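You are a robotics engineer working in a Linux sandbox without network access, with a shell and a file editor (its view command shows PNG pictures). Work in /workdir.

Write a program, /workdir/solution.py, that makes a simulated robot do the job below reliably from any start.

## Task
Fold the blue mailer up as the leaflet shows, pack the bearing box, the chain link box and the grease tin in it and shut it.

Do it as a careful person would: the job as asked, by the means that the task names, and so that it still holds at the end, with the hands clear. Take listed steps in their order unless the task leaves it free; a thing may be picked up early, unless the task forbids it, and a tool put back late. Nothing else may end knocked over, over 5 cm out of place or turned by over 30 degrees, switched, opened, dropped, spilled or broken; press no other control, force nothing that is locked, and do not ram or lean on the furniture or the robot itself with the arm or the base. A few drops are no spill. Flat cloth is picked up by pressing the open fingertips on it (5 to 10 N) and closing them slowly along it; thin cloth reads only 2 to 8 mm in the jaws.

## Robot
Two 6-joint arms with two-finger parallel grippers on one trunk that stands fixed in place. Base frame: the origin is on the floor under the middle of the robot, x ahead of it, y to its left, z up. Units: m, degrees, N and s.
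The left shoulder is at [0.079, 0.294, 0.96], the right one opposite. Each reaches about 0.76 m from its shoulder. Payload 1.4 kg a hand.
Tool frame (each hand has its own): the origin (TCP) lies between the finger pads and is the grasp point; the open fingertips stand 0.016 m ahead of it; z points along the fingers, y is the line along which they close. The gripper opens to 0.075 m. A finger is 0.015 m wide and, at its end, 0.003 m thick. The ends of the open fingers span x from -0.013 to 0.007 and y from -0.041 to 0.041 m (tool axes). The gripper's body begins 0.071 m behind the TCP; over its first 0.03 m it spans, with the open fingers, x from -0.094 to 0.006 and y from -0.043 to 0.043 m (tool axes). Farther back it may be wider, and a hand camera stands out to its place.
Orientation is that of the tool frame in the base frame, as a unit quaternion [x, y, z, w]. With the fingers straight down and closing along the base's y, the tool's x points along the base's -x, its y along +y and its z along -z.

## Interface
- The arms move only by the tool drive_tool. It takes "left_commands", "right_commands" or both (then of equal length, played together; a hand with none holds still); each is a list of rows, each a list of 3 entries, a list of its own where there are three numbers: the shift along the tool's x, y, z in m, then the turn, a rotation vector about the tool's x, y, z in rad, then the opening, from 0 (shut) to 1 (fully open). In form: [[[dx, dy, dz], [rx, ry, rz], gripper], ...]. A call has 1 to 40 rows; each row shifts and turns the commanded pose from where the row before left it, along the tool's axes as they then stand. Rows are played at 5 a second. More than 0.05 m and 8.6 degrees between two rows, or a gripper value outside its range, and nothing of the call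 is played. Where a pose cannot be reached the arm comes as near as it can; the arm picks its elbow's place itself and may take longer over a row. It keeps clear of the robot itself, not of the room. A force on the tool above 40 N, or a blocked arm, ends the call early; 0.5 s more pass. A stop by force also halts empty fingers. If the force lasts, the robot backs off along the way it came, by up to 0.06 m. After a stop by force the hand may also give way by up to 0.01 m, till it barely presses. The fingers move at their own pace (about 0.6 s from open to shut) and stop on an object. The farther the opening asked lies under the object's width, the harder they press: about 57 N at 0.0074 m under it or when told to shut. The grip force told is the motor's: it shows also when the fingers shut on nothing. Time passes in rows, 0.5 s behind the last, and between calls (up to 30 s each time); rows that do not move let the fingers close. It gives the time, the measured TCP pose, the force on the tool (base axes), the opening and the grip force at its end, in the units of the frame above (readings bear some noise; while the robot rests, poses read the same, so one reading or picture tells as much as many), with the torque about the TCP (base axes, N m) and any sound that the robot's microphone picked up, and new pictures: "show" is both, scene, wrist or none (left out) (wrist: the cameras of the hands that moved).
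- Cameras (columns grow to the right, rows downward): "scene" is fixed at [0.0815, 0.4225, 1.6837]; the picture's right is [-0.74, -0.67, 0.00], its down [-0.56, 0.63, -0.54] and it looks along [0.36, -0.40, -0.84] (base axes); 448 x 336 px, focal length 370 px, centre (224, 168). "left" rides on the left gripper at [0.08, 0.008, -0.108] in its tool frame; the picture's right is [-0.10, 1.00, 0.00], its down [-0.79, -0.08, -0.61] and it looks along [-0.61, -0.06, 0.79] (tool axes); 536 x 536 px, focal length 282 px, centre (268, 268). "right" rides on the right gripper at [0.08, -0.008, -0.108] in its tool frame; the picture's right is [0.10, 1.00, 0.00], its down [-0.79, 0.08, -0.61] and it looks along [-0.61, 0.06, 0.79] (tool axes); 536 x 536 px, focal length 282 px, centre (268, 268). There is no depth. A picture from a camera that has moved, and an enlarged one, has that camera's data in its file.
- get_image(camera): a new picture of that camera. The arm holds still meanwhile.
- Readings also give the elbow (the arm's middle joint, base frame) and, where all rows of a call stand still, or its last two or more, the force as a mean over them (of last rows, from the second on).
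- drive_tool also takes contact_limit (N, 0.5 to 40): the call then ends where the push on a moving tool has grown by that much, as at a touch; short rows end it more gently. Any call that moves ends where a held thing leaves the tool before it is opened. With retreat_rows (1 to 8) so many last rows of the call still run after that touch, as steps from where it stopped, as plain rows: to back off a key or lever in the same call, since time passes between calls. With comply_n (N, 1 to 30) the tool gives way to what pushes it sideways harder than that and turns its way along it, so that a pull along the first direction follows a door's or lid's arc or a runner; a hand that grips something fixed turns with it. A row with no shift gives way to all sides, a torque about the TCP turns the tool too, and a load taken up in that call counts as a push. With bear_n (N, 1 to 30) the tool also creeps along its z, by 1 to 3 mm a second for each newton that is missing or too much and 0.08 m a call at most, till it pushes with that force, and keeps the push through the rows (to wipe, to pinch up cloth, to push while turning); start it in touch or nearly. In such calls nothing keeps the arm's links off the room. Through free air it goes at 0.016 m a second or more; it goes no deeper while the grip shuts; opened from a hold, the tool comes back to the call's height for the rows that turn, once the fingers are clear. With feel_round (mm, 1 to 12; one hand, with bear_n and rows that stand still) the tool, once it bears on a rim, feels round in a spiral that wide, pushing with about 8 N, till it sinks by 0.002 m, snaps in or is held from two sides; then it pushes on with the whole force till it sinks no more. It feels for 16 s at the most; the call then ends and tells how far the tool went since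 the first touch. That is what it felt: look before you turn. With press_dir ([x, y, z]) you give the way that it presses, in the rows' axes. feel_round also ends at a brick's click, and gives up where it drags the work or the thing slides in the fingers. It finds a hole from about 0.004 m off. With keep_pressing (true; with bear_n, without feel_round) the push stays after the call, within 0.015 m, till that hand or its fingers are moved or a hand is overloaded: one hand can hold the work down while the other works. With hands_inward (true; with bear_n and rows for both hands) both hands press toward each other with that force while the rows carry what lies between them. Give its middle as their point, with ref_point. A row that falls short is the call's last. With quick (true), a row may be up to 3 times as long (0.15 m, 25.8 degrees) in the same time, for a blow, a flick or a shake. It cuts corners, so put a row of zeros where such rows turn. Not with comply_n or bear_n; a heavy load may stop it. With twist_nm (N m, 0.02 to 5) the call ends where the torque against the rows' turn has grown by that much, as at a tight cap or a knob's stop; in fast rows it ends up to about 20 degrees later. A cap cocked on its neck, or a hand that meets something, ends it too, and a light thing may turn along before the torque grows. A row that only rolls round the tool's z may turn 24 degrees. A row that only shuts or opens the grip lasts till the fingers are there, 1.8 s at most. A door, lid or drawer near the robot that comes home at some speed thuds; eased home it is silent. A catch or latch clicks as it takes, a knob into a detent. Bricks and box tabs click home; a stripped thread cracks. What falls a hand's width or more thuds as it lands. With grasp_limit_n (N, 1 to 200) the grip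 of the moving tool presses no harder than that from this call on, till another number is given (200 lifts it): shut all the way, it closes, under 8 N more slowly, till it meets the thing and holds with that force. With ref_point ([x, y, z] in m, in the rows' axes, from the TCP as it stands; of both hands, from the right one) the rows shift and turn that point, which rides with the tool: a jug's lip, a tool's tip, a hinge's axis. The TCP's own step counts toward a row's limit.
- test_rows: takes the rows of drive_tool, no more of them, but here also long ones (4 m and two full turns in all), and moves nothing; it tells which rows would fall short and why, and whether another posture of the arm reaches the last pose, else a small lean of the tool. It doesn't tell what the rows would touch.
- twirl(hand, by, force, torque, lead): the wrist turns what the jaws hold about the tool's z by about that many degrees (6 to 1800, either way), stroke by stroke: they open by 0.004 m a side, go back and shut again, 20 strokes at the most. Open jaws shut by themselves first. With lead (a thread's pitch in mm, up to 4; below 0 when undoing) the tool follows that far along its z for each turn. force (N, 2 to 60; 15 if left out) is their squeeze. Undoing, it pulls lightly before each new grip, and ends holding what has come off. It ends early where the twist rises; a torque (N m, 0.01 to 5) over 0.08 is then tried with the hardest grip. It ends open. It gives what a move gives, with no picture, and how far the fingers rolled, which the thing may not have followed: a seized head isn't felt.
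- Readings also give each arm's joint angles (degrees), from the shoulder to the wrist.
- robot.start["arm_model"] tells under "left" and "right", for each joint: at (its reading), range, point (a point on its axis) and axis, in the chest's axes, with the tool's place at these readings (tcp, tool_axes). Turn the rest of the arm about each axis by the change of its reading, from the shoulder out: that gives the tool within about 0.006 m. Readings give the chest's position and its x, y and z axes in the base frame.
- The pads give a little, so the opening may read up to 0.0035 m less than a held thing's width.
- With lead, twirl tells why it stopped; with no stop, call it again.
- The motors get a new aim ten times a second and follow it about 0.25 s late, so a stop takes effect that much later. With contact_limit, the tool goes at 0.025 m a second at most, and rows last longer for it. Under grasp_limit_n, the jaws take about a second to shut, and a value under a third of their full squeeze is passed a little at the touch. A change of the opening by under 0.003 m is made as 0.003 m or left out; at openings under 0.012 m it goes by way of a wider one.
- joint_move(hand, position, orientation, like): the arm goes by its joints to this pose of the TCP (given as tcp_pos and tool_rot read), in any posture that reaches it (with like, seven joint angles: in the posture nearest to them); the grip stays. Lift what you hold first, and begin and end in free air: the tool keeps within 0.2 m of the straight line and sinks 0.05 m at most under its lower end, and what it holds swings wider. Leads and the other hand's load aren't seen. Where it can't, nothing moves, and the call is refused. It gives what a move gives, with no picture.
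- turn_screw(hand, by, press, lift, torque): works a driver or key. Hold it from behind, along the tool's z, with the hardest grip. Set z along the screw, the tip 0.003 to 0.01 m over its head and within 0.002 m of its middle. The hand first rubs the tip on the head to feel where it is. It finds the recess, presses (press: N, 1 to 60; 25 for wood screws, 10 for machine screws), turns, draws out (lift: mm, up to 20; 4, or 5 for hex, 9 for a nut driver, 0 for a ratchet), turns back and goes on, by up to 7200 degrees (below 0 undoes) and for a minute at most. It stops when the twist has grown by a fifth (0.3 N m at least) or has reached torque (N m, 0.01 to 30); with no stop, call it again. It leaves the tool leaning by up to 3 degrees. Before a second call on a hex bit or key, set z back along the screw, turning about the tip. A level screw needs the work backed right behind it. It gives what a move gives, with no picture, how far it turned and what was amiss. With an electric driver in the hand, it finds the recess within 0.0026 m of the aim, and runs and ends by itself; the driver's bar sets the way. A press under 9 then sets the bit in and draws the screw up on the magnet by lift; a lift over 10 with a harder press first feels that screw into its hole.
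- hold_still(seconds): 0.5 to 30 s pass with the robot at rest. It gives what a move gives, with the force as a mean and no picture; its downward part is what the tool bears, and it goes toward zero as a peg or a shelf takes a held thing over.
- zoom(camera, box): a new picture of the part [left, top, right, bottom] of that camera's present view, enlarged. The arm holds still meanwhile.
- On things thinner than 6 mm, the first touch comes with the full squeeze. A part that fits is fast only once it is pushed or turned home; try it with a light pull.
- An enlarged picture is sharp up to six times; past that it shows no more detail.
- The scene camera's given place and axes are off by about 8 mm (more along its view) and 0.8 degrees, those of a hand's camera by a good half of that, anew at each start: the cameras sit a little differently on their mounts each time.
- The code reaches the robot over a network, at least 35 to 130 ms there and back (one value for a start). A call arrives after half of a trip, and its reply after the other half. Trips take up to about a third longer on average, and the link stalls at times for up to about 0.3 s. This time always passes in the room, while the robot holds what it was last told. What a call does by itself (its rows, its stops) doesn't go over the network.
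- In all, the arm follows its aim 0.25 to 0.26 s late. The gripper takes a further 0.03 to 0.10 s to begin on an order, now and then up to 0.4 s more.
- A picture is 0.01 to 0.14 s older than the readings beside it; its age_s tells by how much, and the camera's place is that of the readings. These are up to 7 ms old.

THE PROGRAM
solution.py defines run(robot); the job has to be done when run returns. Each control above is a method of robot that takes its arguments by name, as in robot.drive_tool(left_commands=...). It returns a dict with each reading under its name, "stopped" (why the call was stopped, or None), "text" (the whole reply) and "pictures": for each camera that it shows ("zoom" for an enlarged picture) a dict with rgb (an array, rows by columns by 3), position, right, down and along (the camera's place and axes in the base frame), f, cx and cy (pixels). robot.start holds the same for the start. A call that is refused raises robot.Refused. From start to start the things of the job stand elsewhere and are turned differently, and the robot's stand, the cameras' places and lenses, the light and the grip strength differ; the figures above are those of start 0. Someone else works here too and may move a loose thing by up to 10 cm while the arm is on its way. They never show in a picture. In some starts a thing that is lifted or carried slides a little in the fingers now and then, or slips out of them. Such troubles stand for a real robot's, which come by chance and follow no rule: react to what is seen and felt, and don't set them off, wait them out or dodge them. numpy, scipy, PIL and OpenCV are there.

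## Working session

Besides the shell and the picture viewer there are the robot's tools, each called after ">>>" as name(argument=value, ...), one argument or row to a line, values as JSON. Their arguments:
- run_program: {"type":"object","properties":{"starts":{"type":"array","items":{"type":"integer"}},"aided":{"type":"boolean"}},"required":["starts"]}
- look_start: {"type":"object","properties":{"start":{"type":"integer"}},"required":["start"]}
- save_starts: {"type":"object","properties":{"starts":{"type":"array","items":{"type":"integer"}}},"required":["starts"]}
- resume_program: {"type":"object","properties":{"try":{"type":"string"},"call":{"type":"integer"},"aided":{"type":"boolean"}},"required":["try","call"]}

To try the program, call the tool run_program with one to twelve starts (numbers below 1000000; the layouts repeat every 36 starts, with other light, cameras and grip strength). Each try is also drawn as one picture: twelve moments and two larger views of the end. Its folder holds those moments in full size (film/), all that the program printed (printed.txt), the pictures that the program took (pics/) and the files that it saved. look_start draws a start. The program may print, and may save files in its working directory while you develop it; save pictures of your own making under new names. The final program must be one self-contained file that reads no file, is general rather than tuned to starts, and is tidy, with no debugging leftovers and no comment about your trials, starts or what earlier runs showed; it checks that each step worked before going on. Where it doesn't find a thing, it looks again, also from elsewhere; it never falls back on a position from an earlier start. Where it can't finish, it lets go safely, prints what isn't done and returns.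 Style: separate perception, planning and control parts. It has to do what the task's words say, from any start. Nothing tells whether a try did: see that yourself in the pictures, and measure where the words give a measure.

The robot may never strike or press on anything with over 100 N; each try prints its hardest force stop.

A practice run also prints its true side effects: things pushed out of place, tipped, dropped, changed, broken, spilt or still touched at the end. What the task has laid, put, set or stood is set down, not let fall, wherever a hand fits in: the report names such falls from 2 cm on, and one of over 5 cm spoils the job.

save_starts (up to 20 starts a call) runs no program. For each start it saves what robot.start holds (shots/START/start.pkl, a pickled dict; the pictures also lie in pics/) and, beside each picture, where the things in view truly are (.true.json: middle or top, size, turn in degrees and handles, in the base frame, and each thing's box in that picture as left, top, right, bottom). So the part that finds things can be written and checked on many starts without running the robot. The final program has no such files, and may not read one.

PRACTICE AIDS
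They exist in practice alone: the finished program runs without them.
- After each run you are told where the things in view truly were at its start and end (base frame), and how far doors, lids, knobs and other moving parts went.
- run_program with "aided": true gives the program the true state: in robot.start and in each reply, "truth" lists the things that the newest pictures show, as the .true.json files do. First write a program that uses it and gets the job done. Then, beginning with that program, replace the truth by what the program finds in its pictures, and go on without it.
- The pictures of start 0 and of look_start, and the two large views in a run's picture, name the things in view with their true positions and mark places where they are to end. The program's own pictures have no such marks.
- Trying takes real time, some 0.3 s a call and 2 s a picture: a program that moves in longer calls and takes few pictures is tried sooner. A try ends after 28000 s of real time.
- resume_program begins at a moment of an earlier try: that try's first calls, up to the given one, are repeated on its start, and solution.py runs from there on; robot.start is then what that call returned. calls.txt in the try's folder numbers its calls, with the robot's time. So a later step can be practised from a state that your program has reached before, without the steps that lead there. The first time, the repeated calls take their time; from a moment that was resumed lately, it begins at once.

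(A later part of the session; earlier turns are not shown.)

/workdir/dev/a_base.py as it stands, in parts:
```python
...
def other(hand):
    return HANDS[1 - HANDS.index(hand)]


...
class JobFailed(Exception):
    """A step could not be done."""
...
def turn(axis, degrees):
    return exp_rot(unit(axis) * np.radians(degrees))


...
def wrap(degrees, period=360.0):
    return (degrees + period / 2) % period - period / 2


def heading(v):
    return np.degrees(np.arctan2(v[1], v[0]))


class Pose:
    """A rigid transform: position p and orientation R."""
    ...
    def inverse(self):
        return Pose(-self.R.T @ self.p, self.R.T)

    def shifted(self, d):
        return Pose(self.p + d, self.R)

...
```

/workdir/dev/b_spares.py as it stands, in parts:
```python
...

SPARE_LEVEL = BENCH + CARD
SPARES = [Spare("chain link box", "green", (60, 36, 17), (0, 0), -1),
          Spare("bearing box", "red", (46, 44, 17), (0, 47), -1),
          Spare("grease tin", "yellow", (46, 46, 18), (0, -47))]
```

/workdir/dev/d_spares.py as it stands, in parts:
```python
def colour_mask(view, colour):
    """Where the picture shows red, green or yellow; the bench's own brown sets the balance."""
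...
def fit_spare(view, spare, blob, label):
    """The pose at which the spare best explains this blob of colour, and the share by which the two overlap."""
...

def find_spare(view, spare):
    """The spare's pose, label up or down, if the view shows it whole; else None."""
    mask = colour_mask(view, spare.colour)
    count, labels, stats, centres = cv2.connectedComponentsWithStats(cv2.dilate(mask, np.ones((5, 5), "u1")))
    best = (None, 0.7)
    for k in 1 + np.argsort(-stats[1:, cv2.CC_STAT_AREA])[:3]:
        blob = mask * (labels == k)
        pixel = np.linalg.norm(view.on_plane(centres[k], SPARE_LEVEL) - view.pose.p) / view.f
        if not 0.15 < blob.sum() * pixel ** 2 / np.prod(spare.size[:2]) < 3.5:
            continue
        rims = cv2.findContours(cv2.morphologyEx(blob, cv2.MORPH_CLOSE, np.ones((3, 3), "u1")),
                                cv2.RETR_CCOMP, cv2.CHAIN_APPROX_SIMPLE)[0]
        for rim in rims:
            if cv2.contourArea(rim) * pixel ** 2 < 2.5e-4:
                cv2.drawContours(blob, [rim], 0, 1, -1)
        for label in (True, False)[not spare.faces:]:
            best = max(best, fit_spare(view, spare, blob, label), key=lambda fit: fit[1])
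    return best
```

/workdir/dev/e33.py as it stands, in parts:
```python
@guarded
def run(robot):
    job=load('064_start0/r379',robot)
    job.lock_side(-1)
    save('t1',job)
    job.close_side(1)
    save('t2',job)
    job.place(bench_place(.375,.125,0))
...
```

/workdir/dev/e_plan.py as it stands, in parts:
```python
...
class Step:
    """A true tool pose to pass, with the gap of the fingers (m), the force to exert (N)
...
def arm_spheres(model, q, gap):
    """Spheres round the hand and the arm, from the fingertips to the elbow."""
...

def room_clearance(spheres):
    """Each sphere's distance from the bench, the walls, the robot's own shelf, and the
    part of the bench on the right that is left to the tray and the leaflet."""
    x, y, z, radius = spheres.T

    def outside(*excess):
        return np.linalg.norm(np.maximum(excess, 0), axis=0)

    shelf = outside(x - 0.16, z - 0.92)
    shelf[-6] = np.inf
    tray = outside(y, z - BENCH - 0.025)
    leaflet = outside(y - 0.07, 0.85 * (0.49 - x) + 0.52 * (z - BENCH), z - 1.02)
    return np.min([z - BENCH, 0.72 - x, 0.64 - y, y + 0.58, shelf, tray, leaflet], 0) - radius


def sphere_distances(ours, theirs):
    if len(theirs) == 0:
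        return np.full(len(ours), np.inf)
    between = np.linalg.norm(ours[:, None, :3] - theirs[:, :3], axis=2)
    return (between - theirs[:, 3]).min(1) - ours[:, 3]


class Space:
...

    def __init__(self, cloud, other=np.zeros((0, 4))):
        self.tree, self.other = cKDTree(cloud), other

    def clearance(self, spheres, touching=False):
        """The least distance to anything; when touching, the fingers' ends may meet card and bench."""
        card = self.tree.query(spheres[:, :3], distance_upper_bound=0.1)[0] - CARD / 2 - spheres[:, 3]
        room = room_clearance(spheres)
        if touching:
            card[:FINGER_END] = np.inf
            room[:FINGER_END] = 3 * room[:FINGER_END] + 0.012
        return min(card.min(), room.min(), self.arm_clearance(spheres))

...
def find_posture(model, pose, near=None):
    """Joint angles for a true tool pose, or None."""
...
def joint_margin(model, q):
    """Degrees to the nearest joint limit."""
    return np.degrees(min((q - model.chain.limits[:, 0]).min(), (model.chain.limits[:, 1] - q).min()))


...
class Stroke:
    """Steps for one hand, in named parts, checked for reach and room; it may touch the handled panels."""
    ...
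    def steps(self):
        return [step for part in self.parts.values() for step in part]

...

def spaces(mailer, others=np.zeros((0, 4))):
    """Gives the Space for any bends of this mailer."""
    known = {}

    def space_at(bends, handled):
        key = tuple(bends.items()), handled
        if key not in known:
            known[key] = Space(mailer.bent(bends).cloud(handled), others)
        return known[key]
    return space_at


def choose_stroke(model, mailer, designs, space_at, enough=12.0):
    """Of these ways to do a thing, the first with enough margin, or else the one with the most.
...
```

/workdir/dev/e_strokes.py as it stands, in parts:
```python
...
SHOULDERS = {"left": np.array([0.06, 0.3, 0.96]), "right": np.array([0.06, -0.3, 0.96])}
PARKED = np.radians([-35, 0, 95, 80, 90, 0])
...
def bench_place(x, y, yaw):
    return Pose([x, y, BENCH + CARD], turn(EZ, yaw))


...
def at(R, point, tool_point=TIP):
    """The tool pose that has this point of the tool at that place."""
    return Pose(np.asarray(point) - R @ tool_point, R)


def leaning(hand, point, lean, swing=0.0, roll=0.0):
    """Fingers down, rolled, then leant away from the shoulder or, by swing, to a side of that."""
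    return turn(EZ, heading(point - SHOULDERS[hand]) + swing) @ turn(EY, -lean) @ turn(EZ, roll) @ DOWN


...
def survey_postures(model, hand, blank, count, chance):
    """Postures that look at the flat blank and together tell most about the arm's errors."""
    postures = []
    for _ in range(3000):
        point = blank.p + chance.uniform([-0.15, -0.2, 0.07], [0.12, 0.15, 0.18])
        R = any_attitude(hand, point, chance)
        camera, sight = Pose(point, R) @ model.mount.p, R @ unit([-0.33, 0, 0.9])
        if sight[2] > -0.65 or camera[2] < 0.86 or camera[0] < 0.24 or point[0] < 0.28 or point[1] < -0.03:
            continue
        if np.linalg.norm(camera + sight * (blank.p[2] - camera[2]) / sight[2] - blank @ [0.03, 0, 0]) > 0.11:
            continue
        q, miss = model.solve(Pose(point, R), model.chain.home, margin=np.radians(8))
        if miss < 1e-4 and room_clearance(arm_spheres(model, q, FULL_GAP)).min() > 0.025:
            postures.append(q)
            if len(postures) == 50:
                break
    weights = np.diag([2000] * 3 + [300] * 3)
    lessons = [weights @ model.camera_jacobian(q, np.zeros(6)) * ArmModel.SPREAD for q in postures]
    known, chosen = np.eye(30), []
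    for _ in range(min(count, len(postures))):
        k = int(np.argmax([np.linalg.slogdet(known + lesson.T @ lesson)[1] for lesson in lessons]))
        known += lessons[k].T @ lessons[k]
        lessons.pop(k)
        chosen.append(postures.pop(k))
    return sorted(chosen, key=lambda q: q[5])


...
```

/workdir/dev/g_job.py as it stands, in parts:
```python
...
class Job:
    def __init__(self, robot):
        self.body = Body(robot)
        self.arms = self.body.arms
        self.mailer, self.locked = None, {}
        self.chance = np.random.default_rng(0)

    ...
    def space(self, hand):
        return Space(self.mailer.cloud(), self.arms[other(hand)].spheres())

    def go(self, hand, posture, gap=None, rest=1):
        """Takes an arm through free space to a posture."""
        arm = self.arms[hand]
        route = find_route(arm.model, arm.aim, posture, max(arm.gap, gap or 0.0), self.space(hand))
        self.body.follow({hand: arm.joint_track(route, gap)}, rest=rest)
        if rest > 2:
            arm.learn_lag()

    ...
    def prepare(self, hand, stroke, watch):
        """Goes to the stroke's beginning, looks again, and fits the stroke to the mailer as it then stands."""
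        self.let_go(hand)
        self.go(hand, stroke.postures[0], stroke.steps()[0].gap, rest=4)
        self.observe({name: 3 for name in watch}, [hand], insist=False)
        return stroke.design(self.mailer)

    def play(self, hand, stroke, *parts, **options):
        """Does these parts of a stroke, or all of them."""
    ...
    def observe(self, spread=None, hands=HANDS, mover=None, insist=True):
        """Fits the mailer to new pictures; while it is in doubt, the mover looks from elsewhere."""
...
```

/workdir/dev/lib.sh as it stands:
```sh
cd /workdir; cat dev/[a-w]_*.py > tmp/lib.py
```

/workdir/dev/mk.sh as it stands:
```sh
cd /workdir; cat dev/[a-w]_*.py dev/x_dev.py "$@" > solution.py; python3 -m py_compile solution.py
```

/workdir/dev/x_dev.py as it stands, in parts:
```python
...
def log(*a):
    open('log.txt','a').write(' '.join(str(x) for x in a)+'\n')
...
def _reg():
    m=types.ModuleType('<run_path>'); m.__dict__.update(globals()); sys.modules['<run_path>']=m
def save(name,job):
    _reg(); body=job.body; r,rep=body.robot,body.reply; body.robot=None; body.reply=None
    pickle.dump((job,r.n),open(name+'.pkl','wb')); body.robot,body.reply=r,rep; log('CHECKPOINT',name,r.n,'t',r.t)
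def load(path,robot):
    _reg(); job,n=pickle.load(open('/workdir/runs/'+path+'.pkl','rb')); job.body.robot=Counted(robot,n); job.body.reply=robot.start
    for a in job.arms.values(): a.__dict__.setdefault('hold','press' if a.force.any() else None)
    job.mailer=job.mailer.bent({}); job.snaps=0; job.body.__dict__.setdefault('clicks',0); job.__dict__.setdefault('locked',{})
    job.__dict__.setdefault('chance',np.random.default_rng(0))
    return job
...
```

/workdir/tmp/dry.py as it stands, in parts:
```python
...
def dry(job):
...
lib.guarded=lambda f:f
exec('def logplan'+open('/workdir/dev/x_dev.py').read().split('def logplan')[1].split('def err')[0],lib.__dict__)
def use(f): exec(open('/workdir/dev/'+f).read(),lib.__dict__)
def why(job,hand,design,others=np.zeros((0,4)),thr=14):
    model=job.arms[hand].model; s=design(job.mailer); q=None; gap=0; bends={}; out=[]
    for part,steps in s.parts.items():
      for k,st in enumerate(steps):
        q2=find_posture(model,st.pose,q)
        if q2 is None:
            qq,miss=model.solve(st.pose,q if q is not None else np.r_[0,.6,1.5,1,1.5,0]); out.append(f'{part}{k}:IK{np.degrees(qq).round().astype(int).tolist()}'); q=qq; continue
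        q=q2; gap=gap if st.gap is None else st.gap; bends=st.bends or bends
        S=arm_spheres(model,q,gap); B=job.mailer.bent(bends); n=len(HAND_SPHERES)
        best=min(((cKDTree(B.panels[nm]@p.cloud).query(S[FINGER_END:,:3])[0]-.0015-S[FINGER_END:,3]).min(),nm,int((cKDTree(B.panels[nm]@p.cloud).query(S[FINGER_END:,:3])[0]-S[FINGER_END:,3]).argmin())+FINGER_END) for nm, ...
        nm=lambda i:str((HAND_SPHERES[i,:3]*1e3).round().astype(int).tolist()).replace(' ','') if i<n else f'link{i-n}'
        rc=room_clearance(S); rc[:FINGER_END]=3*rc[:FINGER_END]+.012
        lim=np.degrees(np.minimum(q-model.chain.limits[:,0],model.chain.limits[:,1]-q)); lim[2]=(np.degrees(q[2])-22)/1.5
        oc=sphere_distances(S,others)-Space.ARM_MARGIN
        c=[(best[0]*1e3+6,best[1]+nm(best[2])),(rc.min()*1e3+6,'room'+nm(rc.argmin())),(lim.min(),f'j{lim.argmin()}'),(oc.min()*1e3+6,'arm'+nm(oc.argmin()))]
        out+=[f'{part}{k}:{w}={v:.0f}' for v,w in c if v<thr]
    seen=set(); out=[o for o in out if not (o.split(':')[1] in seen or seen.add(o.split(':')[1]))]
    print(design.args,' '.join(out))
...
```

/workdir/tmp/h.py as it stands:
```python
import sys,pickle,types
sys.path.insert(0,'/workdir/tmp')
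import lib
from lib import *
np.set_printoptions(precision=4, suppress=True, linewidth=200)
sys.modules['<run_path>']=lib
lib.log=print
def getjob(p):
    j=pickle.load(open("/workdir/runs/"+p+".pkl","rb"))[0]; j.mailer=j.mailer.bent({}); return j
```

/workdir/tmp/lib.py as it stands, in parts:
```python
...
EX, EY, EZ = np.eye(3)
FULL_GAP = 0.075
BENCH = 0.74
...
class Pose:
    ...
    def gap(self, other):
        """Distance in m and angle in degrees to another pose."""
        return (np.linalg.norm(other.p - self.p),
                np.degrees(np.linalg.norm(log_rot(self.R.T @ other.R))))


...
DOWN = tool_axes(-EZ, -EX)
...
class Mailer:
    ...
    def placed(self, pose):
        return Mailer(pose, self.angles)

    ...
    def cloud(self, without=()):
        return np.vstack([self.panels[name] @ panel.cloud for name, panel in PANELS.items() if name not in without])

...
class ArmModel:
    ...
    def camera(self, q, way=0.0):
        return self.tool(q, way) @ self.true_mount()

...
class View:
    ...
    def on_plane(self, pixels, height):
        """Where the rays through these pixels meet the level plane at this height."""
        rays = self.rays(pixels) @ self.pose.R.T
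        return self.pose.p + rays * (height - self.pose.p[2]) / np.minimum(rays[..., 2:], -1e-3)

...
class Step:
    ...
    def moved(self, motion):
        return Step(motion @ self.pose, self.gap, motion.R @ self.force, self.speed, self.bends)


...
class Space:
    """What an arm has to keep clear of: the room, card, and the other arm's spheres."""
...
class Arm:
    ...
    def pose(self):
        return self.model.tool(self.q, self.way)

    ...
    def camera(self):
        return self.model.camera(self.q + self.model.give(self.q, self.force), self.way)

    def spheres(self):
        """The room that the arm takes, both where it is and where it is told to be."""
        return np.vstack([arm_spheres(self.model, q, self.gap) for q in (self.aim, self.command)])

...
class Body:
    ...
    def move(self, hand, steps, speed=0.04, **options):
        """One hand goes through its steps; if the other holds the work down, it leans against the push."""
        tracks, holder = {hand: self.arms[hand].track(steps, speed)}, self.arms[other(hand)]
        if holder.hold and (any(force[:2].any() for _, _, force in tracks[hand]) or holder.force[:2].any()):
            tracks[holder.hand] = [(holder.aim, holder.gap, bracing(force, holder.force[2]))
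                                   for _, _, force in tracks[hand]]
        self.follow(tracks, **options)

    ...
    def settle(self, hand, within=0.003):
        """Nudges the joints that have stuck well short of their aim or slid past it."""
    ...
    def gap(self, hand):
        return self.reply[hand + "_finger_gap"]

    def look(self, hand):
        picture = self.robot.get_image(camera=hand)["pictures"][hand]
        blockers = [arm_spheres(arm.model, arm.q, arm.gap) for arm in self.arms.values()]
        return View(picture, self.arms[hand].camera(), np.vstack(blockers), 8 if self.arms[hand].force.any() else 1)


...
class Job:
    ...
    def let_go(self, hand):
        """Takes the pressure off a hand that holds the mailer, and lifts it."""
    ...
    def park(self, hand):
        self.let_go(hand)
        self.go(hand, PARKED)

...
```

View /workdir/tmp/m.png

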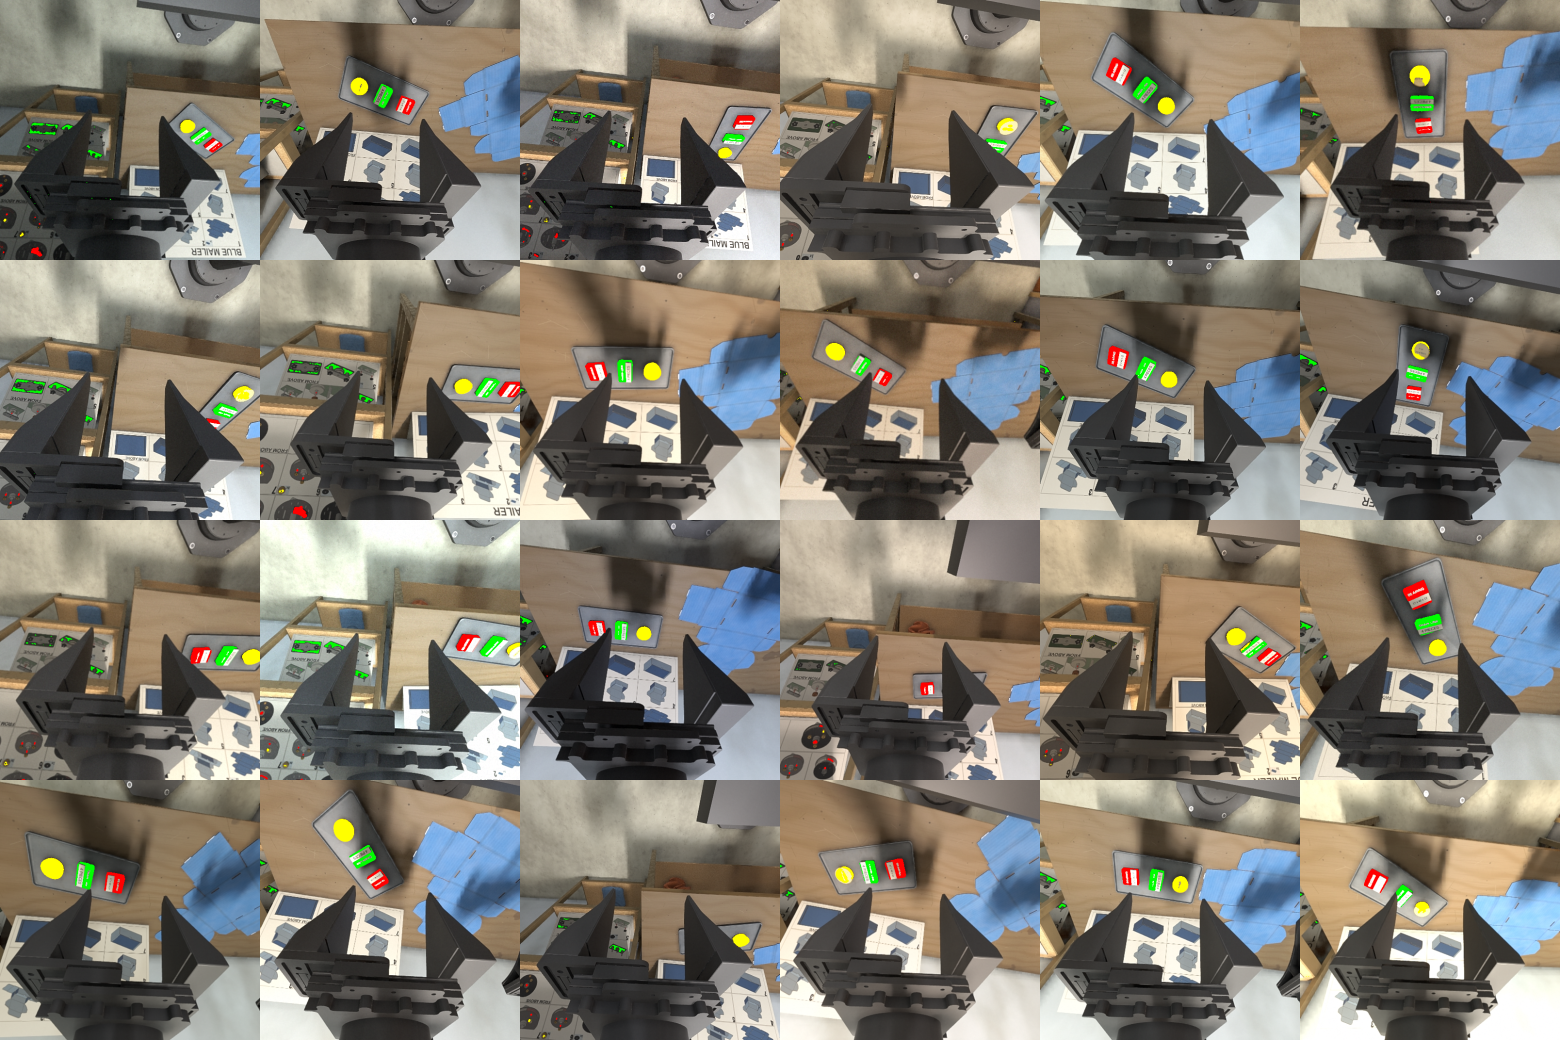

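```bash
cd /workdir; python3 - <<'E'
import re
def sub(f,a,b,n=1):
    s=open(f).read(); assert s.count(a)>=1,(f,a); open(f,'w').write(s.replace(a,b) if n==0 else s.replace(a,b,n))
# perception
s=open('dev/d_spares.py').read()
s=s[:s.index('def find_spare')]+'''def find_spare(view, spare):
    """The spare's pose on the bench, label up or down, and how well it fits; None if it is not in view."""
    mask = colour_mask(view, spare.colour)
    _, labels, stats, centres = cv2.connectedComponentsWithStats(cv2.dilate(mask, np.ones((5, 5), "u1")))
    fits = []
    for k in 1 + np.argsort(-stats[1:, cv2.CC_STAT_AREA])[:8]:
        blob, place = mask * (labels == k), view.on_plane(centres[k], SPARE_LEVEL)
        pixel = np.linalg.norm(place - view.pose.p) / view.f
        if not (0.12 < blob.sum() * pixel ** 2 / np.prod(spare.size[:2]) < 3.5 and 0.15 < place[0] < 0.7 and place[1] > -0.53):
            continue
        if spare.faces:
            rims = cv2.findContours(cv2.morphologyEx(blob, cv2.MORPH_CLOSE, np.ones((3, 3), "u1")),
                                    cv2.RETR_CCOMP, cv2.CHAIN_APPROX_SIMPLE)[0]
            for lettering in (rim for rim in rims if cv2.contourArea(rim) * pixel ** 2 < 2.5e-4):
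                cv2.drawContours(blob, [lettering], 0, 1, -1)
        else:
            cv2.fillConvexPoly(blob, cv2.convexHull(cv2.findNonZero(blob)), 1)
        fits += [fit_spare(view, spare, blob, label) for label in (True, False)[not spare.faces:]]
    return max((fit for fit in fits if fit[1] > 0.6), key=lambda fit: fit[1], default=None)


'''
open('dev/d_spares.py','w').write(s)
s=open('dev/e_plan.py').read()
a=s.index('def room_clearance'); b=s.index('def sphere_distances')
s=s[:a]+'''class Room:
    """The bench, the walls, the robot's own shelf, and on the right the tray, the leaflet behind it
    and the rack beside it. Where the tray's spares lie tells how far off those two must be."""

    def __init__(self, spares=None, handled=None):
        self.clutter, self.leaflet, self.rack, self.things = 0.025, 0.49, -0.58, None
        if spares:
            places = np.array([pose.p for pose in spares.values()])
            self.clutter, self.leaflet = 0.004, max(0.49, places[:, 0].max() + 0.055)
            self.rack = min(-0.41, places[:, 1].min() - 0.14)
            self.things = cKDTree(np.vstack([pose @ spare.cloud for spare, pose in spares.items() if spare is not handled]
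                                            + [np.zeros((1, 3))]))

    def clearance(self, spheres):
        x, y, z, radius = spheres.T

        def outside(*excess):
            return np.linalg.norm(np.maximum(excess, 0), axis=0)

        shelf = outside(x - 0.16, z - 0.92)
        shelf[-6] = np.inf
        tray = outside(y, z - BENCH - self.clutter)
        if self.things:
            tray = np.minimum(tray, self.things.query(spheres[:, :3])[0] - 0.004)
        leaflet = outside(y - 0.07, 0.85 * (self.leaflet - x) + 0.52 * (z - BENCH), z - 1.02)
        rack = outside(y - self.rack, 0.31 - x)
        return np.min([z - BENCH, 0.72 - x, 0.64 - y, y + 0.58, shelf, tray, leaflet, rack], 0) - radius


ROOM = Room()


'''+s[b:]
s=s.replace('''    def __init__(self, cloud, other=np.zeros((0, 4))):
        self.tree, self.other = cKDTree(cloud), other''','''    def __init__(self, cloud, other=np.zeros((0, 4)), room=ROOM):
        self.tree, self.other, self.room = cKDTree(cloud), other, room''').replace("room = room_clearance(spheres)","room = self.room.clearance(spheres)")
s=s.replace("def spaces(mailer, others=np.zeros((0, 4))):","def spaces(mailer, others=np.zeros((0, 4)), room=ROOM):").replace("cloud(handled), others)","cloud(handled), others, room)")
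open('dev/e_plan.py','w').write(s)
sub('dev/e_strokes.py','room_clearance(arm','ROOM.clearance(arm')
sub('tmp/dry.py','room_clearance(S)','room.clearance(S)'); sub('tmp/dry.py','thr=14)','thr=14,room=ROOM)')
open('dev/e_tpack.py','w').write('''

PACK_PLACE = bench_place(0.375, 0.125, 0)
LOOKOUTS = [(0.41, -0.22), (0.36, -0.1), (0.4, -0.34), (0.5, -0.2), (0.3, -0.25), (0.3, 0.05)]


def overhead_posture(model, hand, target, space):
    """A posture from which the hand's camera looks steeply down at the target, or None."""
    for slant, lean, swing, height in product((5, 15, 25), (-15, 0, 15), (0, -30, 30, -60, 60), (0.29, 0.25)):
        R = leaning(hand, target, lean, swing)
        sight = turn(EZ, heading(target - SHOULDERS[hand]) + swing) @ turn(EY, -slant) @ -EZ
        q = find_posture(model, at(R, target - height * sight, model.mount.p))
        if slant <= lean + 25 and q is not None and joint_margin(model, q) > 5:
            if space.clearance(arm_spheres(model, q, FULL_GAP)) > 0.025:
                return q
    return None


def pack_stroke(spare, pose, quarter, lean, yaw, mailer):
    """Takes a spare by two of its sides, and sets it down in its slot in the mailer.

    quarter: how the hand is turned on the spare; yaw: how it is turned in the mailer."""
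    grip = at(turn(EZ, quarter) @ turn(EY, -lean) @ DOWN, [0, 0, 0.0135], np.array([-0.002, 0, 0.008]))
    width = spare.width(quarter)
    taken, laid = pose @ grip, mailer.pose @ Pose(spare.slot, turn(EZ, yaw - quarter)) @ grip
    wide, loose = min(width + 0.022, FULL_GAP), width + 0.007
    stroke = Stroke(
        approach=[Step(taken.shifted(0.07 * EZ), gap=wide), Step(taken.shifted(0.028 * EZ))],
        grasp=[Step(taken, speed=0.025)] + [Step(taken, gap=width - 0.012)] * 14,
        lift=[Step(taken.shifted(0.01 * EZ), speed=0.02), Step(taken.shifted(0.09 * EZ))],
        carry=[Step(laid.shifted(0.095 * EZ))],
        lower=[Step(laid.shifted(0.07 * EZ), gap=width), Step(laid.shifted(0.035 * EZ)), Step(laid.shifted(0.01 * EZ))],
        lay=[Step(laid, speed=0.012), Step(laid, force=-1.5 * EZ)],
        leave=[Step(laid, gap=loose)] * 6 + [Step(laid.shifted(0.03 * EZ)), Step(laid.shifted(0.09 * EZ))])
    stroke.grips, stroke.width = dict.fromkeys(stroke.parts, 10), width
    return stroke


def pack_designs(spare, pose):
    """The middle spare is set down first, so only there have the fingers room on both its sides."""
    quarters = (0, 180, 90, 270) if spare.faces else range(0, 360, 30)
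    middle = not spare.slot.any()
    return [partial(pack_stroke, spare, pose, quarter, lean, yaw)
            for lean in (24, 16, 32, 8) for quarter in quarters
            for yaw in ((0,) if middle and quarter % 180 == 0 else (90,))]
''')
sub('dev/b_spares.py','''

SPARE_LEVEL''','''
    def width(self, quarter):
        """Its width between fingers that are turned by this angle from closing along its y."""
        return self.size[int(quarter % 180 == 0)]


SPARE_LEVEL''')
open('dev/g_kpack.py','w').write('''
    # ---- packing ----

    def look_down(self, hand, x, y):
        """Looks at a place on the bench from above, and notes the spares that show."""
        arm = self.arms[hand]
        posture = overhead_posture(arm.model, hand, np.array([x, y, SPARE_LEVEL]), self.space(hand))
        if posture is None:
            return {}
        self.go(hand, posture, FULL_GAP, rest=4)
        view = self.body.look(hand)
        fits = {spare: find_spare(view, spare) for spare in SPARES}
        logspares(self, view, fits)
        seen = {spare: fit[0] for spare, fit in fits.items() if fit}
        self.spares |= seen
        return seen

    def search(self, spare):
        last = [self.spares[spare].p[:2]] if spare in self.spares else []
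        for place in last + LOOKOUTS + [self.mailer.pose.p[:2]]:
            if spare in self.look_down("right", *place):
                return
        raise JobFailed(f"the {spare.name} is nowhere to be seen")

    def is_packed(self, spare):
        corners = self.mailer.pose.inverse() @ self.spares[spare] @ spare.corners
        return bool(np.all(np.abs(corners[:, :2]) < [0.046, 0.077]))

    def holds(self, stroke):
        return abs(self.body.gap("right") - stroke.width + 0.001) < 0.005

    def pick(self, spare):
        """Takes the spare up and returns the stroke; None if it has moved or was missed."""
        arm = self.arms["right"]
        space_at = spaces(self.mailer, self.arms["left"].spheres(), Room(self.spares, spare))
        stroke = choose_stroke(arm.model, self.mailer, pack_designs(spare, self.spares[spare]), space_at)
        if stroke is None:
            raise JobFailed(f"there is no room to take the {spare.name}")
        log('plan', spare.name, stroke.design.args[2:], 'm%.0f' % stroke.merit)
        self.go("right", stroke.postures[0], stroke.steps()[0].gap)
        self.body.move("right", stroke.parts["approach"], rest=4)
        view = self.body.look("right")
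        fit = find_spare(view, spare)
        logspares(self, view, {spare: fit})
        shift = fit and np.linalg.norm(fit[0].p - self.spares[spare].p)
        if fit is None or shift > 0.012:
            self.body.move("right", stroke.parts["lift"][1:])
            return None
        self.spares[spare] = Pose((fit[0].p + self.spares[spare].p) / 2, self.spares[spare].R)
        stroke = pack_stroke(spare, self.spares[spare], *stroke.design.args[2:], self.mailer)
        self.play("right", stroke, "grasp", "lift")
        return stroke

    def pack(self, spare):
        arm = self.arms["right"]
        for _ in range(6):
            self.search(spare)
            if self.is_packed(spare):
                return
            stroke = self.pick(spare)
            if stroke is None or not self.holds(stroke):
                continue
            self.go("right", find_posture(arm.model, stroke.parts["carry"][0].pose), rest=4)
            self.observe({"lid": 8, "tuck": 8}, insist=False)
            if not self.holds(stroke):
                continue
            stroke = stroke.again(self.mailer)
            self.play("right", stroke, "carry", "lower")
            self.body.settle("right", 0.002)
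            self.play("right", stroke, "lay", "leave")
            self.spares[spare] = self.mailer.pose @ Pose(spare.slot)
        raise JobFailed(f"the {spare.name} could not be packed")
''')
sub('dev/g_kpack.py','''        stroke = pack_stroke(spare, self.spares[spare], *stroke.design.args[2:], self.mailer)
''','''        design = partial(pack_stroke, spare, self.spares[spare], *stroke.design.args[2:])
        stroke = design(self.mailer)
        stroke.design = design
''')
sub('dev/g_kpack.py','stroke.again(self.mailer)','stroke.design(self.mailer)')
sub('dev/e_tpack.py','''Step(laid.shifted(0.07 * EZ), gap=width), ''','''Step(laid.shifted(0.07 * EZ)), ''')
sub('dev/e_tpack.py','''[Step(taken, gap=width - 0.012)] * 14''','''[Step(taken, gap=width - 0.01)] * 14''')
sub('dev/g_job.py','self.mailer, self.locked = None, {}','self.mailer, self.locked, self.spares = None, {}, {}')
sub('dev/g_job.py','self.arms[other(hand)].spheres())\n\n    def go','self.arms[other(hand)].spheres(), Room(self.spares))\n\n    def go')
sub('dev/x_dev.py',"job.__dict__.setdefault('locked',{})","job.__dict__.setdefault('locked',{}); job.spares={[s for s in SPARES if s.name==k.name][0]:v for k,v in job.__dict__.get('spares',{}).items()}")
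open('dev/x_dev.py','a').write('''def logspares(job,view,fits):
    T=job.body.robot.T; o=[]
    for s,f in fits.items():
        t=T.get(s.name)
        o.append(s.name[:2]+(' -' if f is None else f" {f[1]:.2f} {np.round(f[0].p[:2],3)}"+(f" d{np.round((f[0].p[:2]-t['centre'][:2])*1e3)} {wrap(heading(f[0].R[:,0])-t['yaw'],180)*s.faces:.0f}" if t else '')))
    log(f'  spares#{job.body.robot.n}',*o)
    _reg(); pickle.dump(([(dict(rgb=view.rgb,f=view.f,cx=view.centre[0],cy=view.centre[1]),view.pose.p,view.pose.R,view.blockers,view.slack)],job.mailer.pose.p,job.mailer.pose.R,job.mailer.angles,T),open(f'spa{job.body.robot.n:03d}.pkl','wb'))
''')
open('dev/e34.py','w').write('''@guarded
def run(robot):
    job=load('065_start0/t3',robot)
    for k,s in enumerate(SPARES):
        job.pack(s)
        save('p%d'%k,job)
''')
E
sh dev/lib.sh; cat > tmp/pk.py <<'E'
from dry import *
import json,time
job=dry(getjob('065_start0/t3')); job.spares={}; m=job.arms['right'].model
print(job.mailer.angles)
for p in LOOKOUTS+[(.375,.125)]:
    q=overhead_posture(m,'right',np.r_[p,.743],job.space('right')); print(p,None if q is None else (np.degrees(q).round(),m.camera(q).p))
for s in range(36):
    D={}
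    for c in ('left','right','scene'):
        D|={t['name']:t for t in json.load(open(f'../shots/{s}/pics/000_{c}.true.json'))['things']}
    sp={x:Pose([*D[x.name]['centre'][:2],.743],turn(EZ,D[x.name]['yaw'])) for x in SPARES}; o=[]; t=time.time()
    first=dict(sp)
    for x in SPARES:
        room=Room(sp,x); room.leaflet=Room(first).leaflet; room.rack=Room(first).rack
        st=choose_stroke(m,job.mailer,pack_designs(x,sp[x]),spaces(job.mailer,job.arms['left'].spheres(),room))
        o.append(None if st is None else (st.design.args[2:],round(st.merit)))
        sp[x]=job.mailer.pose@Pose(x.slot)
    print(s,o,'%.1f'%(time.time()-t))
E
cd tmp; python3 pk.py
```

```text
{'front': np.float64(91.75920680774013), 'back': np.float64(87.62090123615154), 'lid': 0.0, 'tuck': 0.0, 'ear_back_left': 90, 'ear_front_left': 90, 'outer_left': 90, 'inner_left': 90.0, 'wing_left': 0.0, 'ear_back_right': 90, 'ear_front_right': 90, 'outer_right': 90, 'inner_right': 90.0, 'wing_right': 0.0}
(0.41, -0.22) (array([ 7., 54., 56., 82., 83., 23.]), array([ 0.3905, -0.2109,  0.9955]))
(0.36, -0.1) (array([22., 42., 67., 78., 78., 47.]), array([ 0.339 , -0.0864,  1.0353]))
(0.4, -0.34) (array([-6., 51., 60., 81., 89.,  1.]), array([ 0.3792, -0.3346,  0.9955]))
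(0.5, -0.2) (array([ 19.,  51.,  46.,  81.,  89., -54.]), array([ 0.4748, -0.2712,  1.0265]))
(0.3, -0.25) (array([13., 26., 94., 73., 89.,  1.]), array([ 0.2751, -0.2522,  1.0353]))
(0.3, 0.05) (array([ 66.,  52.,  50.,  75.,  88., -49.]), array([0.3069, 0.0286, 0.9955]))
(0.375, 0.125) None
0 [((0, 24, 0), 16), None, None] 1.2
1 [((0, 24, 0), 16), None, None] 1.1
2 [((0, 24, 0), 16), None, None] 0.7
3 [((180, 24, 0), 16), None, None] 1.2
4 [((180, 24, 0), 16), None, None] 1.2
5 [((0, 24, 0), 14), None, None] 1.2
6 [((180, 24, 0), 16), None, None] 1.1
7 [((0, 24, 0), 16), None, None] 1.1
8 [((180, 24, 0), 16), None, None] 1.1
9 [((0, 24, 0), 16), None, None] 1.0
10 [((180, 24, 0), 16), None, None] 1.1
11 [((180, 24, 0), 16), None, None] 1.2
12 [((180, 24, 0), 16), None, None] 1.2
13 [((180, 24, 0), 16), None, None] 1.2
14 [((180, 24, 0), 16), None, None] 1.1
15 [((180, 24, 0), 16), None, None] 1.1
16 [((0, 24, 0), 16), None, None] 1.0
17 [((0, 24, 0), 16), None, None] 1.1
18 [((0, 24, 0), 16), None, None] 1.1
19 [((0, 24, 0), 16), None, None] 0.9
20 [((180, 24, 0), 16), None, None] 1.1
21 [((0, 24, 0), 16), None, None] 1.2
22 [((180, 24, 0), 16), None, None] 1.1
23 [((180, 24, 0), 16), None, None] 1.0
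24 [((0, 24, 0), 16), None, None] 1.1
25 [((180, 24, 0), 16), None, None] 0.5
26 [((180, 24, 0), 16), None, None] 1.2
27 [((180, 24, 0), 16), None, None] 1.2
28 [((180, 24, 0), 16), None, None] 1.1
29 [((0, 24, 0), 16), None, None] 1.2
30 [((0, 24, 0), 16), None, None] 1.0
31 [((0, 24, 0), 16), None, None] 1.1
32 [((180, 24, 0), 16), None, None] 1.2
33 [((180, 24, 0), 16), None, None] 1.1
34 [((0, 24, 0), 16), None, None] 1.1
35 [((180, 24, 0), 15), None, None] 1.1
```

```bash
cd /workdir/tmp; cat > pk2.py <<'E'
from dry import *
job=dry(getjob('065_start0/t3')); job.spares={}; m=job.arms['right'].model
P=Pose([.45,-.2,.743],turn(EZ,-30))
for x in SPARES[1:]:
  for lean in (16,24,32):
    for yaw in (90,70,0):
        why(job,'right',partial(pack_stroke,x,P,0,lean,yaw),job.arms['left'].spheres(),thr=9,room=Room({x:P},x))
E
python3 pk2.py | sed 's/<lib[^>]*>, //g'
```

```text
(0, 16, 90) carry0:IK[56, 80, 14, 80, 79, -32] lower0:IK[56, 81, 14, 76, 79, -32] lower1:IK[56, 84, 14, 71, 79, -32] lower2:IK[56, 86, 14, 68, 79, -32] lay0:IK[56, 87, 14, 67, 79, -32] leave7:IK[56, 80, 14, 79, 79, -32]
(0, 16, 70) carry0:IK[57, 79, 14, 77, 85, -13] lower0:IK[57, 81, 14, 73, 85, -13] lower1:IK[57, 83, 14, 68, 85, -13] lower2:IK[57, 85, 14, 65, 85, -13] lay0:IK[57, 86, 14, 64, 85, -13] leave7:IK[57, 80, 14, 76, 85, -13]
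(0, 16, 0) carry0:IK[57, 81, 14, 87, 102, 56] lower0:IK[57, 83, 14, 83, 102, 56] lower1:IK[57, 85, 14, 77, 102, 56] lower2:IK[57, 87, 14, 74, 102, 56] lay0:IK[57, 88, 14, 73, 102, 56] leave6:IK[57, 86, 14, 77, 102, 56] leave7:IK[57, 82, 14, 86, 102, 56]
(0, 24, 90) carry0:IK[55, 74, 14, 69, 75, -32] lower0:j2=6 lower1:tucklink0=-2 lower2:tucklink0=-7 leave6:tucklink0=-4 leave7:IK[55, 71, 20, 65, 75, -32]
(0, 24, 70) carry0:j2=8 lower2:tucklink0=6 lay0:tucklink0=5 leave6:tucklink0=8
(0, 24, 0) carry0:IK[59, 78, 14, 79, 109, 57] lower0:IK[59, 80, 14, 75, 109, 57] lower1:IK[60, 82, 14, 70, 109, 57] lower2:IK[60, 84, 14, 67, 109, 57] lay0:IK[60, 85, 14, 66, 109, 58] leave7:IK[59, 78, 14, 78, 109, 57]
(0, 32, 90) lower1:tucklink0=-3 lower2:tucklink0=-6 lay0:tucklink0=-7 leave6:tucklink0=-4
(0, 32, 70) lower2:top_right[88,0,-116]=4 lay0:top_right[88,0,-116]=-6
(0, 32, 0) carry0:IK[62, 75, 14, 72, 116, 58] lower0:j2=4 lay0:inner_left[-5,10,-50]=6 leave0:inner_left[-5,10,-50]=-1 leave7:IK[62, 75, 14, 71, 116, 58]
(0, 16, 90) lower1:tucklink0=-7 lower2:tucklink0=-11 leave6:tucklink0=-9
(0, 16, 70) lower0:tuck[-77,-28,-88]=8 lower1:tucklink0=-4 lower2:tucklink0=-7 lay0:tucklink0=-8 leave6:tucklink0=-5 leave7:tuck[-68,-10,-50]=7
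(0, 16, 0) carry0:tuck[-77,0,-88]=6 lower0:tuck[-77,0,-88]=5 lower1:tucklink0=-0 lower2:tucklink0=-3 leave6:tucklink0=-1 leave7:tuck[-77,-28,-88]=5
(0, 24, 90) lower1:tucklink0=-7 lower2:tucklink0=-11 leave6:tucklink0=-9
(0, 24, 70) lower1:tucklink0=6 lower2:tucklink0=2 leave6:tucklink0=4
(0, 24, 0) lay0:inner_right[-5,-10,-50]=7 leave0:inner_right[-5,-10,-50]=1
(0, 32, 90) lower1:tucklink0=-6 lower2:tucklink0=-11 leave6:tucklink0=-8
(0, 32, 70) lower2:top_right[-5,-10,-50]=7 lay0:top_right[-5,-10,-50]=-2 leave0:top_right[-5,-10,-50]=-3
(0, 32, 0) lay0:top_right[-5,-10,-50]=5 leave0:top_right[-5,-10,-50]=-2 leave6:top_right[1,-5,-19]=8
```

```bash
cd /workdir; python3 - <<'E'
def sub(f,a,b):
    s=open(f).read(); assert a in s,(f,a); open(f,'w').write(s.replace(a,b))
f='dev/e_tpack.py'
sub(f,'quarter, lean, yaw, mailer):','quarter, lean, cant, yaw, mailer):')
sub(f,'turn(EZ, quarter) @ turn(EY, -lean)','turn(EZ, quarter) @ turn(EX, -cant) @ turn(EY, -lean)')
s=open(f).read(); s=s[:s.index('def pack_designs')]+'''def pack_designs(spare, pose):
    """The middle spare is set down first, so only there have the fingers room on both its sides."""
    if not spare.faces:
        ways = [(quarter, 0, yaw) for yaw in (55, 65) for quarter in range(0, 360, 30)]
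    elif spare.slot.any():
        ways = [(quarter, 4, 83) for quarter in (0, 180, 90, 270)]
    else:
        ways = [(0, 0, 0), (180, 0, 0)]
    return [partial(pack_stroke, spare, pose, quarter, lean, cant, yaw)
            for lean in (24, 29, 18, 10) for quarter, cant, yaw in ways]
'''
open(f,'w').write(s)
sub('dev/b_spares.py','(0, 47)','(2, 48)')
sub('tmp/pk.py',"print(job.mailer.angles)","job.mailer=job.mailer.placed(bench_place(.368,.12,0))")
sub('tmp/pk.py',"for p in LOOKOUTS+[(.375,.125)]:","for p in []:")
sub('tmp/pk.py',"range(36)","range(0,36,1)")
sub('tmp/pk.py',"print(s,o,'%.1f'%(time.time()-t))","print(s,[x and x[1] for x in o],end=' ')")
E
sh dev/lib.sh; cd tmp; python3 pk.py; cat > pk2.py <<'E'
from dry import *
job=dry(getjob('065_start0/t3')); job.spares={}; m=job.arms['right'].model
P=Pose([.45,-.2,.743],turn(EZ,-30)); print(job.mailer.pose.p)
for x,c,y in ((SPARES[1],4,83),(SPARES[1],6,83),(SPARES[2],0,55),(SPARES[2],0,65)):
  for lean in (24,29):
        why(job,'right',partial(pack_stroke,x,P,0,lean,c,y),job.arms['left'].spheres(),thr=10,room=Room({x:P},x))
E
python3 pk2.py | sed 's/<lib[^>]*>, //g'
```

```text
0 [18, 8, 2] 1 [18, 8, 2] 2 [18, 8, 2] 3 [18, 8, 2] 4 [18, 8, 2] 5 [14, 8, 2] 6 [18, 8, 2] 7 [18, 1, 2] 8 [18, 8, 2] 9 [18, 8, 2] 10 [18, 8, 2] 11 [18, 8, 2] 12 [18, 8, 2] 13 [18, 8, 2] 14 [18, 8, 2] 15 [18, 8, 2] 16 [18, 8, 2] 17 [18, 8, 2] 18 [18, 8, 2] 19 [18, 8, 2] 20 [18, 8, 2] 21 [18, 8, 2] 22 [18, 8, 2] 23 [18, 8, 2] 24 [18, 8, 2] 25 [18, 8, None] 26 [18, 8, 2] 27 [18, 8, 2] 28 [18, 8, 2] 29 [18, 8, 2] 30 [18, 8, 2] 31 [18, 8, 2] 32 [18, 8, 2] 33 [18, 8, 2] 34 [16, 8, 2] 35 [15, 8, 2] [0.37   0.1273 0.743 ]
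(0, 24, 4, 83) carry0:j2=9 lower2:tucklink0=9 leave7:j2=10
(0, 29, 4, 83) lay0:top_right[88,0,-116]=1 leave2:inner_right[88,0,-116]=1
(0, 24, 6, 83) leave0:front[-5,10,-50]=7
(0, 29, 6, 83) lay0:inner_right[88,0,-116]=1
(0, 24, 0, 55) lower1:lid[-77,-28,-88]=9 lower2:lid[-77,-28,-88]=8 lay0:top_right[-5,-10,-50]=2 leave0:top_right[-5,-10,-50]=0 leave6:lid[-68,-10,-50]=5 leave7:tuck[-68,-10,-50]=7
(0, 29, 0, 55) lower2:inner_right[-1,-7,-33]=6 lay0:top_right[-5,-10,-50]=-1 leave0:inner_right[-5,-10,-50]=-1 leave6:lid[-68,-10,-50]=9
(0, 24, 0, 65) lower1:tucklink0=9 lower2:tucklink0=5 lay0:top_right[-5,-10,-50]=4 leave0:top_right[-5,-10,-50]=2 leave6:lid[-68,-10,-50]=7 leave7:tuck[-68,-10,-50]=9
(0, 29, 0, 65) lower2:inner_right[-1,-7,-33]=8 lay0:top_right[-5,-10,-50]=-0 leave0:top_right[-5,-10,-50]=-2
```

```bash
cd /workdir; python3 - <<'E'
def sub(f,a,b):
    s=open(f).read(); assert a in s,(f,a); open(f,'w').write(s.replace(a,b))
f='dev/e_tpack.py'
s=open(f).read(); s=s[:s.index('def pack_designs')]+'''def pack_designs(spare, pose):
    """The middle spare is set down first, so only there have the fingers room on both its sides."""
    quarters = (0, 180, 90, 270) if spare.faces else range(0, 360, 30)
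    ways = [(quarter, 4, 83) for quarter in quarters] if spare.slot[1] else [(0, 0, 0), (180, 0, 0)]
    return [partial(pack_stroke, spare, pose, quarter, lean, cant, yaw)
            for lean in ((17, 22, 12) if spare.slot[1] < 0 else (24, 20, 28)) for quarter, cant, yaw in ways]
'''
s=s.replace("PACK_PLACE = bench_place(0.375, 0.125, 0)","PACK_PLACES = [bench_place(*place) for place in ((0.37, 0.12, 0), (0.37, 0.15, 0), (0.345, 0.15, 0), (0.39, 0.13, 15),\n                                                 (0.33, 0.17, -10), (0.35, 0.17, 20), (0.35, 0.185, 0))]")
open(f,'w').write(s)
sub('dev/b_spares.py','(0, -47)','(2, -47)')
s=open('tmp/pk.py').read()
s=s.replace("""        st=choose_stroke(m,job.mailer,pack_designs(x,sp[x]),spaces(job.mailer,job.arms['left'].spheres(),room))
        o.append(None if st is None else (st.design.args[2:],round(st.merit)))""","""        r=[]
        for P in PACK_PLACES:
            M=job.mailer.placed(P)
            st=choose_stroke(m,M,pack_designs(x,sp[x]),spaces(M,job.arms['left'].spheres(),room),7)
            r.append(0 if st is None else round(st.merit))
            if r[-1]>4 and s: break
        o.append((0,r))""").replace("print(s,[x and x[1] for x in o],end=' ')","print(s,*[x[1] for x in o],end=' | ')")
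open('tmp/pk.py','w').write(s)
E
sh dev/lib.sh; cd tmp; python3 pk.py
```

```text
0 [18, 10, 11, 16, 0, 9, 0] [8, 4, 4, 1, 4, 0, 0] [4, 4, 6, 0, 8, 0, 7] | 1 [18] [8] [4, 4, 6] | 2 [18] [8] [4, 4, 6] | 3 [18] [8] [4, 4, 6] | 4 [18] [8] [4, 4, 6] | 5 [14] [8] [4, 4, 6] | 6 [18] [8] [4, 4, 6] | 7 [18] [4, 4, 4, 1, 4, 0, 0] [4, 4, 6] | 8 [18] [8] [4, 4, 6] | 9 [18] [8] [4, 4, 6] | 10 [18] [8] [4, 4, 6] | 11 [18] [8] [4, 4, 6] | 12 [18] [8] [4, 4, 6] | 13 [18] [8] [4, 4, 6] | 14 [18] [8] [4, 4, 6] | 15 [18] [8] [4, 4, 6] | 16 [18] [8] [4, 4, 6] | 17 [18] [8] [4, 4, 6] | 18 [18] [8] [4, 4, 6] | 19 [18] [8] [4, 4, 6] | 20 [18] [8] [4, 4, 6] | 21 [18] [8] [4, 4, 6] | 22 [18] [8] [4, 4, 6] | 23 [18] [8] [4, 4, 6] | 24 [18] [8] [4, 4, 6] | 25 [18] [8] [0, 4, 6] | 26 [18] [8] [4, 4, 6] | 27 [18] [8] [4, 4, 6] | 28 [18] [8] [4, 4, 6] | 29 [18] [8] [4, 4, 6] | 30 [18] [8] [4, 4, 6] | 31 [18] [8] [4, 4, 6] | 32 [18] [8] [4, 4, 6] | 33 [18] [7] [4, 4, 6] | 34 [16] [8] [4, 4, 6] | 35 [15] [8] [4, 4, 6] | 
```

```bash
cd /workdir; python3 - <<'E'
def sub(f,a,b):
    s=open(f).read(); assert a in s,(f,a); open(f,'w').write(s.replace(a,b))
f='dev/g_kpack.py'
s=open(f).read()
a=s.index('    def pick('); b=s.index('        self.go("right", stroke.postures[0]')
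s=s[:a]+'''    def plan_packing(self, spare):
        """A stroke that packs the spare; if the mailer must stand elsewhere for it, that is done instead."""
        room = Room(self.spares, spare)
        for brushing, place in product(((), ("tuck",)), [self.mailer.pose, *PACK_PLACES]):
            mailer = self.mailer.placed(place)
            space = Space(mailer.cloud(brushing), self.arms["left"].spheres(), room)
            stroke = choose_stroke(self.arms["right"].model, mailer, pack_designs(spare, self.spares[spare]), lambda *_: space, 7)
            if stroke is not None and stroke.merit > 2.5:
                log('plan', spare.name, stroke.design.args[2:], 'm%.0f' % stroke.merit, brushing, place.p)
                if place is self.mailer.pose:
                    return stroke
                self.place(place)
                self.let_go("right")
                return None
        raise JobFailed(f"there is no room to take the {spare.name}")

    def pick(self, spare, stroke):
        """Takes the spare up and returns the stroke as it was done; None if the spare has moved."""
'''+s[b:]
s=s.replace('''            stroke = self.pick(spare)
''','''            stroke = self.plan_packing(spare)
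            stroke = stroke and self.pick(spare, stroke)
''').replace('''            self.spares[spare] = self.mailer.pose @ Pose(spare.slot)
''','''            self.spares[spare] = self.mailer.pose @ Pose(spare.slot)
            return
''').replace('''self.observe({"lid": 8, "tuck": 8}, insist=False)''','''self.observe({"lid": 3, "tuck": 3}, insist=False)''')
open(f,'w').write(s)
open('dev/e34.py','w').write('''@guarded
def run(robot):
    job=load('065_start0/t3',robot)
    for k,s in enumerate(SPARES):
        job.pack(s)
        t=job.body.robot.T.get(s.name); log(s.name,t and (np.round(job.mailer.pose.inverse()@t['centre']*1e3),t['yaw'],t['tilt']))
        save('p%d'%k,job)
    job.go('right',PARKED)
    job.look_down('left',*job.mailer.pose.p[:2])
    job.park('left')
    save('p3',job)
''')
E
sh dev/mk.sh dev/e34.py
```

```text
(no output)
```

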